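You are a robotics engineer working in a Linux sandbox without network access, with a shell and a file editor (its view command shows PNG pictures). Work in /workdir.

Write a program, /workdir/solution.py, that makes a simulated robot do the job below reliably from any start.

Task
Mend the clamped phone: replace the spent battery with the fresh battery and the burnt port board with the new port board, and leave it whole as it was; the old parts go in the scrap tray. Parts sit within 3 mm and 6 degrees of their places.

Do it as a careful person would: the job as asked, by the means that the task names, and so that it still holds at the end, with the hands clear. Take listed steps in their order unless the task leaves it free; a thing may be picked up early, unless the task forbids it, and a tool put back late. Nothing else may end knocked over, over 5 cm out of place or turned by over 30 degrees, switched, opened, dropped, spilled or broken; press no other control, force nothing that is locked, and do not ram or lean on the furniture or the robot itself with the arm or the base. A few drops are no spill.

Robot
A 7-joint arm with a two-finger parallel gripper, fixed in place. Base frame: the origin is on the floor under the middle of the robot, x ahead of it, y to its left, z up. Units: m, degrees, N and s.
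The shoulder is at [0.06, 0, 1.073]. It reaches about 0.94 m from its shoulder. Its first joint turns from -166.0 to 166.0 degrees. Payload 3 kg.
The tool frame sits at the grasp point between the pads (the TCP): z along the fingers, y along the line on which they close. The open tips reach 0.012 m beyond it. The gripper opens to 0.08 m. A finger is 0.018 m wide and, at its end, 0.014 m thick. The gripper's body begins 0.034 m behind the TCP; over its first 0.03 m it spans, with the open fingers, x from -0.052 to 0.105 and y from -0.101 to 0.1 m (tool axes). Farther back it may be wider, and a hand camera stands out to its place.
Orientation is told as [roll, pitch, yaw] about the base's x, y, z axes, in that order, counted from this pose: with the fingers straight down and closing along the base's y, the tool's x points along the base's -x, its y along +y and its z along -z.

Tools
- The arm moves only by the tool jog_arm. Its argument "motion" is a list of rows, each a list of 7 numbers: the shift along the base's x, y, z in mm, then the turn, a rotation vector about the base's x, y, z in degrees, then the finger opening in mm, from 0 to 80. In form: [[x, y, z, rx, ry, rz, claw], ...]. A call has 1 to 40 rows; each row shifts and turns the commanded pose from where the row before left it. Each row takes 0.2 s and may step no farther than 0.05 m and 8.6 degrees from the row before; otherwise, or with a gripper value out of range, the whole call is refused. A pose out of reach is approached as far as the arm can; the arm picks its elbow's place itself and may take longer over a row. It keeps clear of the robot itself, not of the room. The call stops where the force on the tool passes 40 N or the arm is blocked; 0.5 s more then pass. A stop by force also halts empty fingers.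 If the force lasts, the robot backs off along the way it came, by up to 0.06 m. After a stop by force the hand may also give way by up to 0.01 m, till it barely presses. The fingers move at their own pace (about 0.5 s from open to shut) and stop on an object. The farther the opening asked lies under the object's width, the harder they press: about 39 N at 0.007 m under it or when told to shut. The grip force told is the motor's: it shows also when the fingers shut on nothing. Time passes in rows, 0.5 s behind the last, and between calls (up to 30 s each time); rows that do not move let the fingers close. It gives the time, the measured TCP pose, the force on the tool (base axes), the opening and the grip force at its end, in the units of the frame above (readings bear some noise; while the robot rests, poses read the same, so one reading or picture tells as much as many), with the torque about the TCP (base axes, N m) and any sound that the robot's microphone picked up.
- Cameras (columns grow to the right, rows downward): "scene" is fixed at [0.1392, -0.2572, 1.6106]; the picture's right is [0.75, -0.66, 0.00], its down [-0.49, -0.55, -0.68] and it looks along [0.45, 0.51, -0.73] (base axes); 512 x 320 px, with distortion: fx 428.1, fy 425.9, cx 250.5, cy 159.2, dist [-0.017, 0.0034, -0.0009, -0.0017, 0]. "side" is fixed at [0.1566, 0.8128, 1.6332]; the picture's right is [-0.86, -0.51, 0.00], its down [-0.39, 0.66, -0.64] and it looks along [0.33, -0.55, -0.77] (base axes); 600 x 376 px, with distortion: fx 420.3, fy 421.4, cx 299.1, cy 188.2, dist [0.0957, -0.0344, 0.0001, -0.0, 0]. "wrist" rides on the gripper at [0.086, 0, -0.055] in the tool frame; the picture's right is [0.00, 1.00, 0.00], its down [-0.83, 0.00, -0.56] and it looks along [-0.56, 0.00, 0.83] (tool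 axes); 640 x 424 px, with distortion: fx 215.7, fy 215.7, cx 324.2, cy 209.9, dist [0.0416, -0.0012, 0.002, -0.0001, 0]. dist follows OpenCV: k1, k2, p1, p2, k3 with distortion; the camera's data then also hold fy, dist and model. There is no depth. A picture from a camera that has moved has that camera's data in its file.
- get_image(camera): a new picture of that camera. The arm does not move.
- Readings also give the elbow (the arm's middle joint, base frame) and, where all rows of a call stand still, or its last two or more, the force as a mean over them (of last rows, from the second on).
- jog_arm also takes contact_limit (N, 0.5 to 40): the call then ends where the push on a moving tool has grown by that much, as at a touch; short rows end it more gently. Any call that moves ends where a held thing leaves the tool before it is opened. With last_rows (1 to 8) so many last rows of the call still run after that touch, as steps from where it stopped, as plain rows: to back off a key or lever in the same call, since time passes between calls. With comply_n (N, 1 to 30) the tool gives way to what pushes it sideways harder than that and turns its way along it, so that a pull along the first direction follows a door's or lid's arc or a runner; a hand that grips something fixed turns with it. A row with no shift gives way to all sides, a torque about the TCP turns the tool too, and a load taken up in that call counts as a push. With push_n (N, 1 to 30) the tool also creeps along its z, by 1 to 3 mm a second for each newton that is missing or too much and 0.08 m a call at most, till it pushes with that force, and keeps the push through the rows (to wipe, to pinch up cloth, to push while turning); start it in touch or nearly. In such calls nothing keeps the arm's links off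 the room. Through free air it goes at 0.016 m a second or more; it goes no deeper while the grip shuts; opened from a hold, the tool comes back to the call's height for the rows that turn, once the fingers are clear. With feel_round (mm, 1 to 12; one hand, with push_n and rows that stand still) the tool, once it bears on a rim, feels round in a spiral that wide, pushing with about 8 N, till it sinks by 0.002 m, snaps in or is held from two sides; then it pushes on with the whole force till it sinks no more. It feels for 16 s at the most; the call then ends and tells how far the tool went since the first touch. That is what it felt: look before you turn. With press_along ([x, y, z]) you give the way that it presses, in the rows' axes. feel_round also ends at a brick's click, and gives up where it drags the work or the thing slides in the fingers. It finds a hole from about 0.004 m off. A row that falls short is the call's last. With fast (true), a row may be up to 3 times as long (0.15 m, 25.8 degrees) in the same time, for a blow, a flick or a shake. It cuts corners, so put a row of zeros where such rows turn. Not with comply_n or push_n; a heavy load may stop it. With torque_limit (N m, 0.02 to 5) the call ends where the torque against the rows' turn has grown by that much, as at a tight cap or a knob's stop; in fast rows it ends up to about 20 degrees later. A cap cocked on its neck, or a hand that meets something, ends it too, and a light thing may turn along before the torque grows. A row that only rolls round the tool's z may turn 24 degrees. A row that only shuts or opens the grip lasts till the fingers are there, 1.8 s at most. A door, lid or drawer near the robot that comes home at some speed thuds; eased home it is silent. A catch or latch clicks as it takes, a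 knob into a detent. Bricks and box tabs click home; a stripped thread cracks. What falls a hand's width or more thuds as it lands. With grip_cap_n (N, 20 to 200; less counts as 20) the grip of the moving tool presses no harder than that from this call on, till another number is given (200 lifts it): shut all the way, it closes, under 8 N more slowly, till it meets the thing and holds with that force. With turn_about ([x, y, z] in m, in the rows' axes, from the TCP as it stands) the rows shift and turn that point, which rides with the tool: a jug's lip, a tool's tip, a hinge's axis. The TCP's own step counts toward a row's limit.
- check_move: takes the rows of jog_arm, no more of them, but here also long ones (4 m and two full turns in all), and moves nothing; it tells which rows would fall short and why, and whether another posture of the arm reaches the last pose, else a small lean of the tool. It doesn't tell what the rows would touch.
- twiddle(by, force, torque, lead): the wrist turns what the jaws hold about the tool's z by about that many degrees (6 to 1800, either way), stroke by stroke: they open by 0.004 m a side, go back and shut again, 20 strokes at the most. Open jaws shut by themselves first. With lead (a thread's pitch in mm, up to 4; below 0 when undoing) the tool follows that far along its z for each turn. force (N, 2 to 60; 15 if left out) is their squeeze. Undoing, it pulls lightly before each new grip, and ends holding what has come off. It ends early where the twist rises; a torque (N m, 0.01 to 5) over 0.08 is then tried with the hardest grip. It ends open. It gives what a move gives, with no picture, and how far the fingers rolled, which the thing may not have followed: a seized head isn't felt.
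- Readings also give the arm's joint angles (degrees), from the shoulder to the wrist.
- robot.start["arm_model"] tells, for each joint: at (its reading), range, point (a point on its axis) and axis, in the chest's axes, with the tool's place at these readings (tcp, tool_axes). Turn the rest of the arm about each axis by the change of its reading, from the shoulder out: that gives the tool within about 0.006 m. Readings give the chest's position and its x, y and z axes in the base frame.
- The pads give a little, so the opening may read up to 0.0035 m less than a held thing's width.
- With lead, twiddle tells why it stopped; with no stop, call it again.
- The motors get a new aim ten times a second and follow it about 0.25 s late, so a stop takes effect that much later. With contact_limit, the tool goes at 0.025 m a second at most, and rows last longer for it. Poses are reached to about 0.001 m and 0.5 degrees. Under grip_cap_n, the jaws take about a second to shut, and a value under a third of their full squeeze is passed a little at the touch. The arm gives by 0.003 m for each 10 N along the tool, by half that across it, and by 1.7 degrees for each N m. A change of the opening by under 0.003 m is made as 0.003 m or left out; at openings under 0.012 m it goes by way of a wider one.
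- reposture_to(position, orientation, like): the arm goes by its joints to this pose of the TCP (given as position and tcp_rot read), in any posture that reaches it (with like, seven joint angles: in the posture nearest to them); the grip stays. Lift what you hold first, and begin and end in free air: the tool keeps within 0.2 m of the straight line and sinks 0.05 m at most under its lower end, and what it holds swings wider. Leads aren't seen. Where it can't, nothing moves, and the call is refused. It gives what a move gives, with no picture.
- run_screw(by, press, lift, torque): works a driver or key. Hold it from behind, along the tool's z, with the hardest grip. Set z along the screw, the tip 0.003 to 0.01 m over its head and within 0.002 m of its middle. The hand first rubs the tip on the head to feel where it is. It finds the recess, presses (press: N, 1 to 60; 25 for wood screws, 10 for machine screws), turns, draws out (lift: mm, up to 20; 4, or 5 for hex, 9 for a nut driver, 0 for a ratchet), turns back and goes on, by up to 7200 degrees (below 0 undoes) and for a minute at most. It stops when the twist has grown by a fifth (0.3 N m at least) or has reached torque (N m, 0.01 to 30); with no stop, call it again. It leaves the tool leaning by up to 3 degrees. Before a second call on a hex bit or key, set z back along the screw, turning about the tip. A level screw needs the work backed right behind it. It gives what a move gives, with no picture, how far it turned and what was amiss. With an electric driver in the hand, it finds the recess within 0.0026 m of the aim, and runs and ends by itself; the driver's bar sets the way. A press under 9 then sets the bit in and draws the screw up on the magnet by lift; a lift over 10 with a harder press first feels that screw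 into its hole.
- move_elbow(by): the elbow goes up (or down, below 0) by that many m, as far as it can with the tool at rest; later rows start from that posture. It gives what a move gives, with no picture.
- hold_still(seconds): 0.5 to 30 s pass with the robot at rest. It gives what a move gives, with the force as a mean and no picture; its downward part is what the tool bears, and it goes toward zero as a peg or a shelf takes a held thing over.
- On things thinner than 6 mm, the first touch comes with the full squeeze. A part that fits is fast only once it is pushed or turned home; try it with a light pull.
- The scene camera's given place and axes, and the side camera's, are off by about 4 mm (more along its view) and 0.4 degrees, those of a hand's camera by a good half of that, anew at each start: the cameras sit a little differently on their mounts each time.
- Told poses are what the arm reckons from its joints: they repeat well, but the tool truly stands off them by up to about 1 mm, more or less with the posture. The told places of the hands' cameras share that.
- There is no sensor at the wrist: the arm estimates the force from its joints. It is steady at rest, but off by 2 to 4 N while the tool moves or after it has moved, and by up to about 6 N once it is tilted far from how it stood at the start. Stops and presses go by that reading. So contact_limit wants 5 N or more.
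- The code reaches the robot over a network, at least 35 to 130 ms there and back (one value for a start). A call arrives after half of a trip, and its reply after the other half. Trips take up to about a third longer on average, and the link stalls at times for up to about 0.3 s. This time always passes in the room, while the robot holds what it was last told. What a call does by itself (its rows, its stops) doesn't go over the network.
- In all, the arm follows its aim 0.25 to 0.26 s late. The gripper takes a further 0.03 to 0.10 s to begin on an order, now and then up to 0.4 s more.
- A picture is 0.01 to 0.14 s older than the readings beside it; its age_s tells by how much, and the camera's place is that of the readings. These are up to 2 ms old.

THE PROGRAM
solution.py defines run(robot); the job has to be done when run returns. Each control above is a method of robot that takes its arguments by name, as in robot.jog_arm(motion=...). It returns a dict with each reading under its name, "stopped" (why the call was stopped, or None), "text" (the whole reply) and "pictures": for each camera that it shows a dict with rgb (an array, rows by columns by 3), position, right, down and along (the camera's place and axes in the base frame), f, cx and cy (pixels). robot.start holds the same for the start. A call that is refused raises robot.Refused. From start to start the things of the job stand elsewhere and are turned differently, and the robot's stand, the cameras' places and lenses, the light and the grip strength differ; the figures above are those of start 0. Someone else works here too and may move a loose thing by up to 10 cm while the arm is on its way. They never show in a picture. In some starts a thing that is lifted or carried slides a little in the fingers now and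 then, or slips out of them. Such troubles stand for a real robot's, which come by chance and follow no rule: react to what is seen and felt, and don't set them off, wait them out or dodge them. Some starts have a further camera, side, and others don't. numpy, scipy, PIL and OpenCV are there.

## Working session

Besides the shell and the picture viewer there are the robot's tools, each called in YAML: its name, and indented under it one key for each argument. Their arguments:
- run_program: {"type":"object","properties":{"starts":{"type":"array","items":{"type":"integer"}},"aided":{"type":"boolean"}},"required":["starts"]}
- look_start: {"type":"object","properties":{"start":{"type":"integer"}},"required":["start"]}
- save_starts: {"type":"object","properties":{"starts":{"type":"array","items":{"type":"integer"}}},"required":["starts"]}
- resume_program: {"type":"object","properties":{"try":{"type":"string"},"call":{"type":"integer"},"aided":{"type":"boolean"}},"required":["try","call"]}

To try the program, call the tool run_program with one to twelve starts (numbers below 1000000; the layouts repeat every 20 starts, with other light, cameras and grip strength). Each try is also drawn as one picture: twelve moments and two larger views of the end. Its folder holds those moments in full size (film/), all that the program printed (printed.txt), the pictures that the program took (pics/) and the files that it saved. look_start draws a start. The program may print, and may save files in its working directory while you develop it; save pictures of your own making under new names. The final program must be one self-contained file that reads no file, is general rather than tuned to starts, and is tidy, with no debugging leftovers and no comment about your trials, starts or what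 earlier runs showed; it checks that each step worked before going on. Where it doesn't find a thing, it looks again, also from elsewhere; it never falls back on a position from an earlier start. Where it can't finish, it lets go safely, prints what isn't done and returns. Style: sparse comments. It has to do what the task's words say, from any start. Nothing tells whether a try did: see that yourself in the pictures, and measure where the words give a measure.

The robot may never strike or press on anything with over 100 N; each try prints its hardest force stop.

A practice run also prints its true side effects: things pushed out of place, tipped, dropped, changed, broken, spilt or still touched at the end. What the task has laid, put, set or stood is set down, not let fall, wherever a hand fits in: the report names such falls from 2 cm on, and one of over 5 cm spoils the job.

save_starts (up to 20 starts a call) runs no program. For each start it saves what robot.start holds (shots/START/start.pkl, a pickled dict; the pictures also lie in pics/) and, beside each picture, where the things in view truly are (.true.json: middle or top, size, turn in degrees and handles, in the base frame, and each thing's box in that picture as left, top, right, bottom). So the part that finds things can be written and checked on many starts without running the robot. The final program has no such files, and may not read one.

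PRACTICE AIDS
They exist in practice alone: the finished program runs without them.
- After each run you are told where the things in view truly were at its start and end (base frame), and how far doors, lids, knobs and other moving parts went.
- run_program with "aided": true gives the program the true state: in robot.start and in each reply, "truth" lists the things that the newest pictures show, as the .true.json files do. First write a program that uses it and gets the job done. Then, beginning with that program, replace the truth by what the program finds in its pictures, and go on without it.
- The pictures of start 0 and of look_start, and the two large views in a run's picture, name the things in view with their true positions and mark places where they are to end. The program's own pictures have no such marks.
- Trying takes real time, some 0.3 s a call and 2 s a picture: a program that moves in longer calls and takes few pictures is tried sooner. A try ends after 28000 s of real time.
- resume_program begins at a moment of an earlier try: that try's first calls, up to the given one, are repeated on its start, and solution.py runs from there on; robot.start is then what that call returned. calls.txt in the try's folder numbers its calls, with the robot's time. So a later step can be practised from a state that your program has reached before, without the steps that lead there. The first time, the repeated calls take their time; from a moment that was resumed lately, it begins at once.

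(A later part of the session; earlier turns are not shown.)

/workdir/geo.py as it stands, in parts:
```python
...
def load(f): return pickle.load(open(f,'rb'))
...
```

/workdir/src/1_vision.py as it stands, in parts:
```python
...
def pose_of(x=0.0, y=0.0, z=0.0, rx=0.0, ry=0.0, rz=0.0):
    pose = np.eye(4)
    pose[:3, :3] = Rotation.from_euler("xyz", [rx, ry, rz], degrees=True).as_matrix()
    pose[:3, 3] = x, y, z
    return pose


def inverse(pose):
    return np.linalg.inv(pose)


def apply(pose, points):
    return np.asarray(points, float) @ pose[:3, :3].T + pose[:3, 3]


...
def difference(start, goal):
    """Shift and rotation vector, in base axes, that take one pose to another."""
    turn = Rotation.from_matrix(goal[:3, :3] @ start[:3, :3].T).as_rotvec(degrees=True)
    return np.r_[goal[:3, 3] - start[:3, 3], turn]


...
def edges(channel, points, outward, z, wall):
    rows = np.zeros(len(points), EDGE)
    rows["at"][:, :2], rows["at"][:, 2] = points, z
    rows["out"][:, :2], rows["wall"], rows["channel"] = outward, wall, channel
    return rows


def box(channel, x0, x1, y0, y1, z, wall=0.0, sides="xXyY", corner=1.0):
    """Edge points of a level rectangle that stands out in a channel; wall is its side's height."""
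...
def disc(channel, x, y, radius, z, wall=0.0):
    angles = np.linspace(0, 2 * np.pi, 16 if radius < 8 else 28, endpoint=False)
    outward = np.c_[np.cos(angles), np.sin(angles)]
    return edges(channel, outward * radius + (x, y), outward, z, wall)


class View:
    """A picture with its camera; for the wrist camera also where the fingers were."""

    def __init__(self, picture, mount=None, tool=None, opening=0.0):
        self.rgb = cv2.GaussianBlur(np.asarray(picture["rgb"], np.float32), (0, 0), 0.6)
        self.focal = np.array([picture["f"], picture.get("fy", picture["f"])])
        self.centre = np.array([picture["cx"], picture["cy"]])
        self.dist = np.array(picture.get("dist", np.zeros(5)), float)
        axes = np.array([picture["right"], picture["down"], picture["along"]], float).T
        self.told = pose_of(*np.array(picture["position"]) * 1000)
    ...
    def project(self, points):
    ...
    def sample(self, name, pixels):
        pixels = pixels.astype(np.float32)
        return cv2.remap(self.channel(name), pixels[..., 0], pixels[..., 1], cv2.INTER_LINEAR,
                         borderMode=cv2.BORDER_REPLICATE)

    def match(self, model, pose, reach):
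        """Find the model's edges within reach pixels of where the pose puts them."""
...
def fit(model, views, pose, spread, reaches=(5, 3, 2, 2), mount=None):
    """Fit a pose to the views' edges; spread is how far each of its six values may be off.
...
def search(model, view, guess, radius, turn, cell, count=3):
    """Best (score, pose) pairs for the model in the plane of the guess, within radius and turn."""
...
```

View /workdir/tmp/a.png

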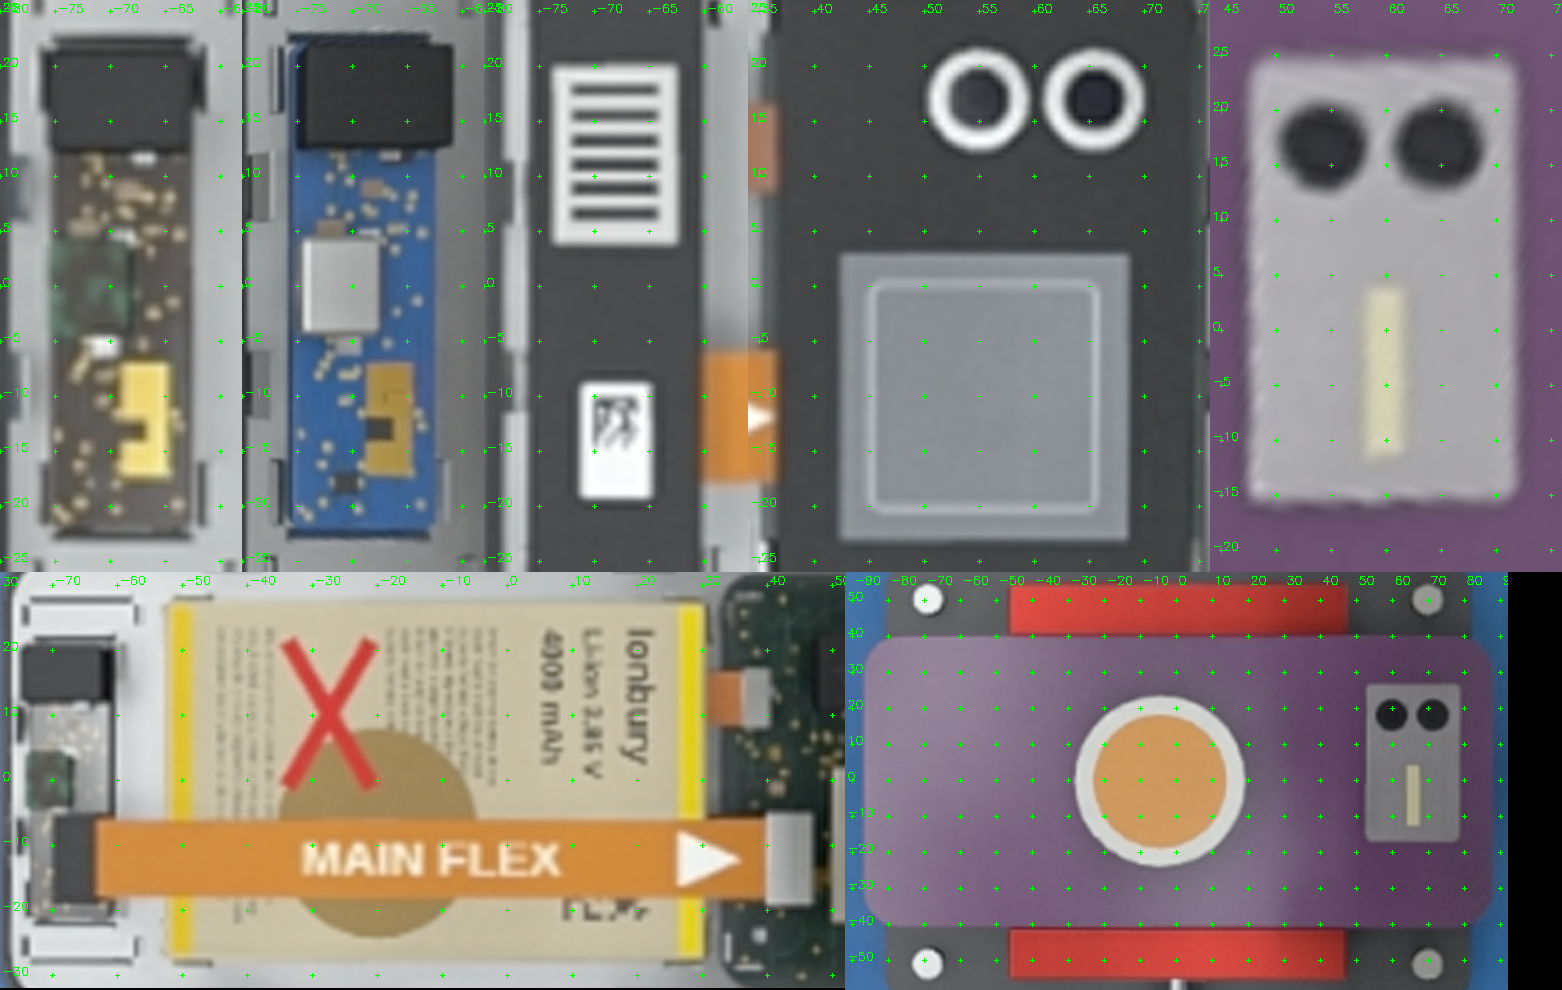

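```bash
cd /workdir; python - <<'E'
s=open('src/1_vision.py').read()
s=s.replace('''class View:
''','''def arrow(channel, x0, x1, half, z):
    share = np.linspace(0.15, 0.75, 5)
    slant = np.array([half, x1 - x0]) / np.hypot(half, x1 - x0)
    flanks = [edges(channel, np.c_[x0 + share * (x1 - x0), s * half * (1 - share)],
                    slant * (1, s), z, 0) for s in (1, -1)]
    return np.concatenate([box(channel, x0, x1, -half, half, z, sides="x"), *flanks])


class View:
''')
open('src/1_vision.py','w').write(s)
E
cat > mfit.py <<'E'
exec(open('src/1_vision.py').read())
import pickle,glob
from scipy.optimize import least_squares
np.set_printoptions(suppress=True,linewidth=200,precision=2)
NOM=pose_of(85.6,-0.3,-53.8); NOM[:3,:3]=np.array([[0,1,0],[-0.8268,0,-0.5625],[-0.5625,0,0.8268]]).T
def lv(f,mount,w=80):
    p=pickle.load(open(f,'rb')); v=View(p,mount); v.tool=v.told@inverse(NOM); v.opening=w; v.name=f; return v
def build(sh): return np.concatenate([f(c,*p,**k) for f,c,p,k in sh])
def draw(v,items,s=2,crop=None):
    im=cv2.resize(v.rgb.clip(0,255).astype('u1')[:,:,::-1],None,fx=s,fy=s,interpolation=cv2.INTER_CUBIC)
    allp=[]
    for m,P in items:
        at,px,n,w=v.match(m,P,2); q=v.project(apply(P,at)); e=np.sum((q-px)*n,1); allp.append(q)
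        for a,ww,ee in zip(q,w,e): cv2.circle(im,tuple(int(x) for x in np.rint((a+0.5)*s-0.5)),1,(0,255,0) if ww>0.5 and abs(ee)<0.9 else (0,0,255),-1)
    return im
c=np.load('c0.npy'); M0=pose_of(*c[:6]); PH=pose_of(594.84,199.45,742)
CL=[(disc,'light',[a*74.18,b*54.16,4.25,11.7],{}) for a in(-1,1) for b in(-1,1)]+[(box,'red',[-47,47,38,53,23],dict(wall=10,sides='xXY')),(box,'red',[-47,47,-55,-40,23],dict(wall=10,sides='xXy'))]
CO=[(box,'purple',[-81,81,-37.5,37.5,6],dict(wall=5,corner=11)),(disc,'red',[0,0,14,28],{}),(box,'light',[47,71,-15.5,24.5,8],dict(wall=0,corner=2)),(disc,'black',[53.6,16.7,4,8],{}),(disc,'black',[64.5,16.7,4,8],{})]
SH=[(box,'light',[-12.6,13.6,-23,3,5],{}),(disc,'light',[0,17,4.6,5],{}),(disc,'light',[10.4,17,4.6,5],{}),(disc,'dim',[0,17,2.9,5],{}),(disc,'dim',[10.4,17,2.9,5],{}),(box,'black',[-19,19,-28,28,5],dict(wall=4,corner=3))]
SP=[(box,'light',[-5.8,5.8,3.7,20,7],{}),(box,'light',[-3.3,3.3,-19.3,-8.8,7],{}),(box,'black',[-8,8,-28,28,7],dict(wall=5,corner=3))]
FL=[(box,'red',[-51.5,51.5,-6,6,3.8],dict(sides='yY',corner=4)),(box,'red',[-51.5,51.5,-6,6,3.8],dict(sides='xX')),(arrow,'light',[38,47.5,4.2,3.8],{}),(box,'light',[51.5,58.5,-7,7,4],dict(wall=3,sides='XyY')),(box,'black',[-58.5,-51.5,-7,7,4],dict(wall=3,sides='xyY'))]
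BA=[(box,'yellow',[-40.8,-37.7,-27,27,5.3],{}),(box,'yellow',[37.7,40.8,-27,27,5.3],{}),(box,'red',[42,47.5,8.5,17.5,3.5],dict(sides='XyY'))]
PO=[(box,'dim',[-6.5,6.5,-22,12,1],dict(wall=1,sides='xXy')),(box,'yellow',[-0.7,3.7,-17,-7,1.3],dict(sides='XyY')),(box,'black',[-6.5,6.5,12,22,5.5],dict(wall=4))]
PN=PO+[(box,'light',[-6.5,0.5,-4.2,4.2,4],dict(wall=3))]
def refine(sh,views,P,pr=1.0,its=4):
    sh=[(f,c,list(p),k) for f,c,p,k in sh]
    for it in range(its):
        for s in sh:
            f,c,p,k=s; m=f(c,*p,**k); obs=[]
            for v in views:
                at,px,n,w=v.match(m,P,3 if it<2 else 2)
                idx=[int(np.argmin(np.abs(m['at']-a).sum(1))) for a in at]
                if len(idx): obs.append((v,idx,px,n,w))
            p0=np.array(p,float)
            def at_of(q):
                # keep the sample count fixed
                J=np.array([(f(c,*(p0+e),**k)['at']-m['at']) if len(f(c,*(p0+e),**k))==len(m) else -(f(c,*(p0-e),**k)['at']-m['at']) for e in np.eye(len(p0))*1e-4])/1e-4
                return J
            J=at_of(p0)
            def res(q):
                A=m['at']+np.tensordot(q-p0,J,1)
                return np.concatenate([w*np.sum((v.project(apply(P,A[i]))-px)*n,1) for v,i,px,n,w in obs]+[(q-p0)*0.3])
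            r=least_squares(res,p0,loss='cauchy',f_scale=0.4); s[2][:]=list(r.x)
            if it==its-1: print('  ',f.__name__,c,r.x,'n',int(sum(o[4].sum() for o in obs)),'/',sum(len(o[4]) for o in obs),'mad',round(np.median(np.abs(r.fun[r.fun!=0])),2))
    return sh
if __name__=='__main__':
    fs=sorted(glob.glob('runs/002_start0/v[0-3].pkl')+glob.glob('runs/00[34]_start0/v[0-6].pkl')+glob.glob('runs/011_start0/[uv]?.pkl'))
    vs=[lv(f,M0) for f in fs]
    print('clamp'); CL=refine(CL,vs,PH)
    P,q,M=fit(build(CL),vs,PH,[3,3,3,.1,.1,1],mount=M0); print(difference(PH,P),q,difference(np.eye(4),M))
    for v in vs:
        Q,q,_=fit(build(CL),[v],P,[.5,.5,.5,.1,.1,.1]); print(v.name,difference(P,Q),round(q,2)); v.pose=P@inverse(Q)@v.pose
    sel=lambda s:[v for v in vs if s in v.name]
    CL=refine(CL,vs,P)
    print('cover'); CO=refine(CO,sel('002'),P@pose_of(0,0,28))
    print('shield'); SH=refine(SH,sel('003'),P@pose_of(55,0,29))
    print('speaker'); SP=refine(SP,sel('003'),P@pose_of(-68,0,27))
    print('flex'); FL=refine(FL,sel('004'),P@pose_of(-12,-12,29))
    print('battery'); BA=refine(BA,sel('004')+sel('011_start0/u'),P@pose_of(-11,0,27))
    print('port'); PO=refine(PO,sel('011_start0/u')+[lv('runs/015_start0/p0.pkl',M,12)],P@pose_of(-69,0,27))
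    pickle.dump((P,M),open('tmp/pm.pkl','wb'))
E
python mfit.py
```

```text
clamp
   disc light [-74.2  -54.05   4.21  11.66] n 374 / 400 mad 0.21
   disc light [-74.1   54.24   4.24  11.54] n 371 / 400 mad 0.2
   disc light [ 74.11 -54.22   4.32  11.39] n 361 / 384 mad 0.25
   disc light [74.35 54.21  4.34 11.22] n 363 / 384 mad 0.21
   box red [-45.84  45.91  38.04  53.86  26.14] n 604 / 631 mad 0.18
   box red [-45.94  45.79 -53.84 -39.95  26.14] n 575 / 582 mad 0.21
[-0.06 -0.1  -0.16 -0.    0.03  0.02] 0.9047861214794907 [ 0.    0.07 -2.49 -0.1   0.29  0.25]
runs/002_start0/v0.pkl [ 0.32 -0.13  0.12  0.    0.02 -0.01] 0.99
runs/002_start0/v1.pkl [-0.04 -0.16 -0.05 -0.02  0.05  0.  ] 0.99
runs/002_start0/v2.pkl [-0.08 -0.09 -0.12 -0.02  0.04 -0.01] 0.64
runs/002_start0/v3.pkl [ 0.11  0.   -0.28  0.01 -0.02  0.02] 0.66
runs/003_start0/v0.pkl [-0.27 -0.36 -0.28 -0.02  0.06  0.01] 0.99
runs/003_start0/v1.pkl [-0.04 -0.08  0.11 -0.01 -0.    0.02] 0.98
runs/003_start0/v2.pkl [ 0.28  0.    0.06 -0.   -0.01 -0.01] 0.99
runs/003_start0/v3.pkl [ 0.12 -0.03 -0.01 -0.01  0.01  0.  ] 1.0
runs/003_start0/v4.pkl [ 0.01 -0.07 -0.09  0.02  0.    0.02] 0.99
runs/003_start0/v5.pkl [ 0.62  0.42  0.09 -0.01  0.04  0.07] 0.89
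runs/003_start0/v6.pkl [-0.08  0.04  0.07 -0.01 -0.04  0.04] 0.89
runs/004_start0/v0.pkl [-0.11 -0.11 -0.12 -0.01  0.05  0.  ] 0.99
runs/004_start0/v1.pkl [-0.08  0.18  0.15 -0.01 -0.02  0.03] 1.0
runs/004_start0/v2.pkl [-0.24 -0.06  0.01  0.01  0.03 -0.  ] 1.0
runs/004_start0/v3.pkl [ 0.06  0.05 -0.05  0.02 -0.03 -0.01] 0.99
runs/004_start0/v4.pkl [ 0.05 -0.06 -0.12  0.    0.01  0.02] 0.98
runs/004_start0/v5.pkl [-0.12 -0.03  0.05 -0.02  0.04  0.02] 0.89
runs/004_start0/v6.pkl [ 0.05  0.    0.01 -0.03 -0.05  0.03] 0.87
runs/011_start0/u1.pkl [ 0.12 -0.11  0.04 -0.   -0.03  0.  ] 1.0
runs/011_start0/u2.pkl [-0.09  0.07 -0.27  0.    0.03 -0.02] 1.0
runs/011_start0/u3.pkl [-0.04  0.06 -0.09 -0.01  0.01  0.  ] 0.98
runs/011_start0/v0.pkl [-0.03 -0.02  0.01  0.01 -0.01  0.01] 0.99
runs/011_start0/v1.pkl [ 0.12  0.15  0.17 -0.   -0.02  0.01] 1.0
runs/011_start0/v2.pkl [ 0.07  0.12  0.17 -0.02 -0.02  0.01] 1.0
runs/011_start0/v3.pkl [ 0.07  0.38  0.44  0.05 -0.02 -0.01] 0.98
runs/011_start0/v4.pkl [-0.06  0.35  0.42 -0.03  0.    0.02] 0.97
runs/011_start0/v5.pkl [ 0.01  0.44  0.45 -0.01  0.07  0.03] 0.89
runs/011_start0/v6.pkl [ 0.14  0.5   0.22 -0.01 -0.04  0.08] 0.87
   disc light [-74.22 -54.05   4.21  11.67] n 372 / 400 mad 0.1
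   disc light [-74.13  54.2    4.23  11.59] n 373 / 400 mad 0.09
   disc light [ 74.15 -54.24   4.33  11.34] n 361 / 384 mad 0.12
   disc light [74.36 54.21  4.33 11.18] n 364 / 384 mad 0.13
   box red [-45.84  45.91  38.04  53.89  26.12] n 598 / 623 mad 0.07
   box red [-45.9   45.75 -53.81 -39.95  26.2 ] n 574 / 582 mad 0.09
cover
   box purple [-81.2   81.11 -37.68  37.78   6.91] n 177 / 182 mad 0.08
   disc red [-4.03  0.05 14.82 27.65] n 112 / 112 mad 0.06
   box light [ 48.02  72.11 -15.17  24.94   7.83] n 216 / 216 mad 0.11
   disc black [54.59 17.03  3.97  8.03] n 64 / 64 mad 0.06
   disc black [65.11 17.02  3.98  8.11] n 64 / 64 mad 0.08
shield
   box light [-13.    13.27 -23.17   3.01   4.59] n 336 / 336 mad 0.08
   disc light [-0.33 17.01  4.5   4.48] n 96 / 96 mad 0.07
   disc light [10.19 17.01  4.5   4.55] n 96 / 96 mad 0.07
   disc dim [-0.3  17.05  2.7   4.52] n 96 / 96 mad 0.1
   disc dim [10.25 17.04  2.69  4.51] n 96 / 96 mad 0.14
   box black [-19.03  20.87 -28.35  28.32   3.24] n 196 / 238 mad 0.18
speaker
   box light [-5.7   5.51  3.94 20.28  6.71] n 161 / 161 mad 0.07
   box light [ -3.25   3.09 -19.06  -8.69   6.77] n 80 / 80 mad 0.07
   box black [ -8.34   7.83 -27.86  28.09   6.41] n 130 / 152 mad 0.18
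flex
   box red [-51.48  51.51  -6.07   6.05   3.3 ] n 187 / 188 mad 0.12
   box red [-51.34  51.91  -6.01   6.     3.45] n 72 / 72 mad 0.04
   arrow light [38.34 48.13  4.52  3.36] n 95 / 95 mad 0.08
   box light [51.5  59.14 -7.12  7.05  3.29] n 75 / 82 mad 0.09
   box black [-58.09 -51.5   -6.93   7.09   3.33] n 45 / 52 mad 0.13
battery
   box yellow [-41.1  -37.8  -27.06  27.16   4.76] n 264 / 288 mad 0.07
   box yellow [ 37.75  41.02 -27.14  27.07   4.7 ] n 260 / 286 mad 0.13
   box red [42.   47.98  8.9  17.18  2.67] n 71 / 80 mad 0.11
port
   box dim [ -6.58   6.49 -23.06  12.     0.94] n 72 / 87 mad 0.14
   box yellow [ -0.7    4.36 -17.08  -6.78   1.65] n 28 / 34 mad 0.17
   box black [-7.09  5.93 12.   22.26  5.08] n 30 / 34 mad 0.11
```

```bash
cd /workdir; cat > src/2_things.py <<'E'


# ---------------------------------------------------------------- the things


@dataclass(frozen=True, eq=False)
class Thing:
    name: str
    model: np.ndarray
    size: tuple  # length, width and height
    grip: tuple = (0, 0, 40, 0)  # the TCP's x, y, z and turn, in the thing's frame
    width: float = 56  # between the pads
    opening: float = 63
    squeeze: float = 200
    seat: tuple = (0, 0, 0)  # in the clamp's frame
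    press: tuple = ((0, 0),)  # where fingertips push it home
    tint: tuple = None  # x, y, z and range of blueness that tell an old part from its spare
    agreement: float = 0.5  # share of its edges that must be found

    def hand(self):
        x, y, z, turn = self.grip
        return pose_of(x, y, z, rz=turn) @ FINGERS_DOWN

    def corners(self):
        return np.array([(a * self.size[0] / 2, b * self.size[1] / 2, 0)
                         for a in (-1, 1) for b in (-1, 1)])

    def has_tint(self, view, pose):
        if self.tint is None:
            return True
        x, y, z, low, high = self.tint
        patch = [[(x + a, y + b, z) for a in (-1.5, 0, 1.5)] for b in (-1.5, 0, 1.5)]
        return low < np.median(view.sample("blueness", view.project(apply(pose, patch)))) < high


def joined(*shapes):
    return np.concatenate(shapes)


def placed(model, shift):
    model = model.copy()
    model["at"] += shift
    return model


FINGERS_DOWN = np.diag([-1.0, 1.0, -1.0, 1.0])
TIP = 12.0  # from the TCP to the fingertips

COVER = Thing("back cover", joined(
    box("purple", -81.15, 81.15, -37.7, 37.7, 6.9, wall=5, corner=11),
    disc("red", -4, 0, 14.8, 27.7), box("light", 48, 72.1, -15.1, 25, 7.9, corner=2),
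    disc("black", 54.6, 17, 4, 8), disc("black", 65.1, 17, 4, 8)),
    size=(162, 75, 27.7), grip=(-4, 0, 22, 0), width=38, opening=56, seat=(0, 0, 28), press=((-4, 0),))
SPEAKER = Thing("loudspeaker", joined(
    box("light", -5.6, 5.6, 3.9, 20.3, 6.75), box("light", -3.2, 3.2, -19.1, -8.7, 6.75),
    box("black", -8.05, 8.05, -28, 28, 6.6, wall=5, corner=3)),
    size=(16, 56, 6.7), grip=(0, 0, 14.4, 0), seat=(-68, 0, 27))
SHIELD = Thing("shield", joined(
    box("light", -12.9, 13.4, -23.15, 3, 4.55),
    *[disc(channel, x, 17, radius, 4.55) for x in (-0.2, 10.3)
      for channel, radius in (("light", 4.5), ("dim", 2.7))]),
    size=(38, 56, 4.5), grip=(0, 0, 12.8, 0), seat=(55, 0, 29))
FLEX = Thing("flex", joined(
    box("red", -51.5, 51.5, -6.03, 6.03, 3.35, sides="yY", corner=4),
    box("red", -51.5, 51.7, -6, 6, 3.4, sides="xX"), arrow("light", 38.2, 48, 4.5, 3.35),
    box("light", 51.5, 58.9, -7.08, 7.08, 3.3, wall=3, sides="XyY"),
    box("black", -58.3, -51.5, -7, 7, 3.3, wall=3, sides="xyY")),
    size=(117, 14, 3.4), grip=(54, -0.2, 13.0, 0), width=14, opening=17, squeeze=20,
    seat=(-12, -12, 29), press=((52, 0), (-52, 0)))
BATTERY_EDGES = joined(
    box("yellow", -41.05, -37.8, -27.1, 27.1, 4.75), box("yellow", 37.8, 41.05, -27.1, 27.1, 4.75),
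    box("red", 42, 48, 8.9, 17.2, 2.7, sides="XyY"))
OLD_BATTERY = Thing("spent battery", joined(BATTERY_EDGES, disc("dim", -9, -8, 15.8, 4.75)),
                    size=(104, 56, 4.8), grip=(0, 0, 13.7, 0), seat=(-11, 0, 27),
                    tint=(-9, 1, 4.75, -1, -0.22))
NEW_BATTERY = replace(OLD_BATTERY, name="fresh battery", tint=(-20, 1, 4.75, -0.22, 0.3),
                      model=joined(BATTERY_EDGES, box("dim", 19.5, 32.5, -22, -9, 4.75)))
PORT_EDGES = joined(
    box("dim", -6.5, 6.5, -22, 12, 0.95, wall=1, sides="xXy"),
    box("yellow", -0.7, 4.2, -17.1, -6.9, 1.5, sides="XyY"),
    box("black", -6.5, 6.5, 12, 22, 5.1, wall=4))
OLD_PORT = Thing("burnt port board", PORT_EDGES, size=(13, 44, 5.1), grip=(0, 22, 13.9, 90),
                 width=13, opening=19, seat=(-69, 0, 27), press=((3, 12),), tint=(3.5, 0, 1, -1, 0.12))
NEW_PORT = replace(OLD_PORT, name="new port board", tint=(3.5, 0, 1, 0.12, 1),
                   model=joined(PORT_EDGES, box("light", -6.5, 0.5, -4.2, 4.2, 4, wall=3)))
CLAMP_EDGES = joined(
    *[disc("light", x, y, 4.25, 11.5) for x in (-74.2, 74.2) for y in (-54.2, 54.2)],
    box("red", -45.85, 45.85, 38, 53.85, 26.15, wall=10, sides="xXY"),
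    box("red", -45.85, 45.85, -53.85, -40, 26.15, wall=10, sides="xXy"))
PHONE = Thing("clamped phone", joined(CLAMP_EDGES, placed(COVER.model, COVER.seat)), size=(168, 128, 56))
TRAY = Thing("scrap tray", box("red", -75, 75, -70, 70, 20, wall=20, corner=14),
             size=(144, 134, 20), grip=(40, 0, 60, 0))
E
cat > t1.py <<'E'
from mfit import *
exec(open('src/2_things.py').read())
import time,json
P,M=pickle.load(open('tmp/pm.pkl','rb'))
def tr(th,f,g,radius,turn,cell,w=80,spread=(5,5,8,1,1,5),mount=M):
    v=lv(f,mount,w); t=time.time(); r=search(th.model,v,g,radius,turn,cell); t=time.time()-t
    out=[]
    for s,p in r:
        q,a,_=fit(th.model,[v],p,spread); out.append((a,q))
        print(th.name,f[5:],round(s,2),round(a,2),q[:3,3].round(1),difference(np.eye(4),q)[3:].round(1),th.has_tint(v,q),round(t,2))
    return draw(v,[(th.model,max(out,key=lambda o:o[0])[1])],1.2)
ims=[tr(NEW_PORT,'runs/002_start0/v5.pkl',pose_of(540,400,748),130,180,1.25),
tr(NEW_BATTERY,'runs/002_start0/v5.pkl',pose_of(540,400,748),130,180,1.5),
tr(TRAY,'runs/002_start0/v6.pkl',pose_of(540,500,742),130,45,3),
tr(PHONE,'runs/002_start0/v0.pkl',pose_of(540,200,742),200,180,3.5),
tr(SPEAKER,'runs/011_start0/u1.pkl',pose_of(540,100,748),130,180,1.25),
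tr(OLD_BATTERY,'runs/011_start0/u1.pkl',pose_of(540,100,748),130,180,1.5),
tr(OLD_PORT,'runs/011_start0/u1.pkl',pose_of(540,100,772),130,180,1.25),
tr(FLEX,'runs/004_start0/v0.pkl',pose_of(540,100,772),130,180,1.5),
tr(SHIELD,'runs/004_start0/v0.pkl',pose_of(600,100,748),130,180,1.25),]
cv2.imwrite('tmp/a.png',np.vstack([np.hstack(ims[i:i+2]) for i in (0,2)]))
E
python t1.py
```

```text
new port board 002_start0/v5.pkl 0.46 0.71 [473.6 406.7 752.2] [-0.2  0.3 -3.9] False 0.15
new port board 002_start0/v5.pkl 0.4 0.24 [478.7 408.6 749.6] [ 0.  -0.  16.1] False 0.15
new port board 002_start0/v5.pkl 0.36 0.56 [582.  404.7 748.5] [ -0.2  -0.3 174.1] False 0.15
fresh battery 002_start0/v5.pkl 0.65 0.91 [552.9 403.3 753.1] [-0.3  0.1 -3.1] True 0.18
fresh battery 002_start0/v5.pkl 0.46 0.63 [552.8 403.  752.6] [ -1.1   0.  176.9] True 0.18
fresh battery 002_start0/v5.pkl 0.43 0.58 [552.4 395.4 753. ] [-0.   0.2 -3.1] True 0.18
scrap tray 002_start0/v6.pkl 0.41 0.26 [575.1 548.  740.8] [-0.1  0.  -0.2] True 0.02
scrap tray 002_start0/v6.pkl 0.34 0.61 [594.  551.3 742. ] [-0.  0.  0.] True 0.02
scrap tray 002_start0/v6.pkl 0.32 0.61 [555.  551.3 742. ] [-0.  0.  0.] True 0.02
clamped phone 002_start0/v0.pkl 0.66 0.99 [595.1 199.2 742. ] [ 0.   0.1 -0.1] True 0.24
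clamped phone 002_start0/v0.pkl 0.51 0.61 [595.1 199.3 742. ] [  0.2   0.  180. ] True 0.24
clamped phone 002_start0/v0.pkl 0.31 0.19 [592.7 199.3 742.4] [  0.9   2.6 -14.8] True 0.24
loudspeaker 011_start0/u1.pkl 0.68 1.0 [526.7  47.8 740.3] [-0.2 -0.1  0.1] True 0.12
loudspeaker 011_start0/u1.pkl 0.55 0.52 [526.9  51.4 742. ] [   0.6   -5.3 -179.6] True 0.12
loudspeaker 011_start0/u1.pkl 0.46 0.62 [524.  199.  735.7] [ -0.2  -0.2 179.1] True 0.12
spent battery 011_start0/u1.pkl 0.33 0.88 [583.9 199.4 768.6] [-0.2 -0.2 -0.1] True 0.17
spent battery 011_start0/u1.pkl 0.32 0.97 [583.8 199.1 769.2] [-0.1  0.4 -0.1] True 0.17
spent battery 011_start0/u1.pkl 0.29 0.32 [505.3 200.3 765.4] [ -0.4   0.1 179.8] False 0.17
burnt port board 011_start0/u1.pkl 0.69 0.82 [526.  198.8 772.4] [-0.1 -0.2  0.3] True 0.11
burnt port board 011_start0/u1.pkl 0.58 0.7 [526.  199.6 772.3] [   0.4    0.4 -180. ] True 0.11
burnt port board 011_start0/u1.pkl 0.42 0.6 [525.8 205.6 768.9] [-0.1  0.1 -0.2] True 0.11
flex 004_start0/v0.pkl 0.69 1.0 [582.8 187.3 770.8] [-0.  0. -0.] True 0.17
flex 004_start0/v0.pkl 0.43 0.39 [581.8 193.8 777.1] [ 0.   0.3 -8.5] True 0.17
flex 004_start0/v0.pkl 0.42 0.29 [572.6 154.9 775.2] [  -0.1   -0.1 -178.3] True 0.17
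shield 004_start0/v0.pkl 0.64 1.0 [649.8  49.2 741.8] [ 0.   0.1 -0. ] True 0.14
shield 004_start0/v0.pkl 0.44 0.89 [659.2  84.9 744. ] [  0.7   0.1 179.6] True 0.14
shield 004_start0/v0.pkl 0.4 0.5 [653.3  54.1 747.2] [  0.2   0.5 -17.1] True 0.14
```

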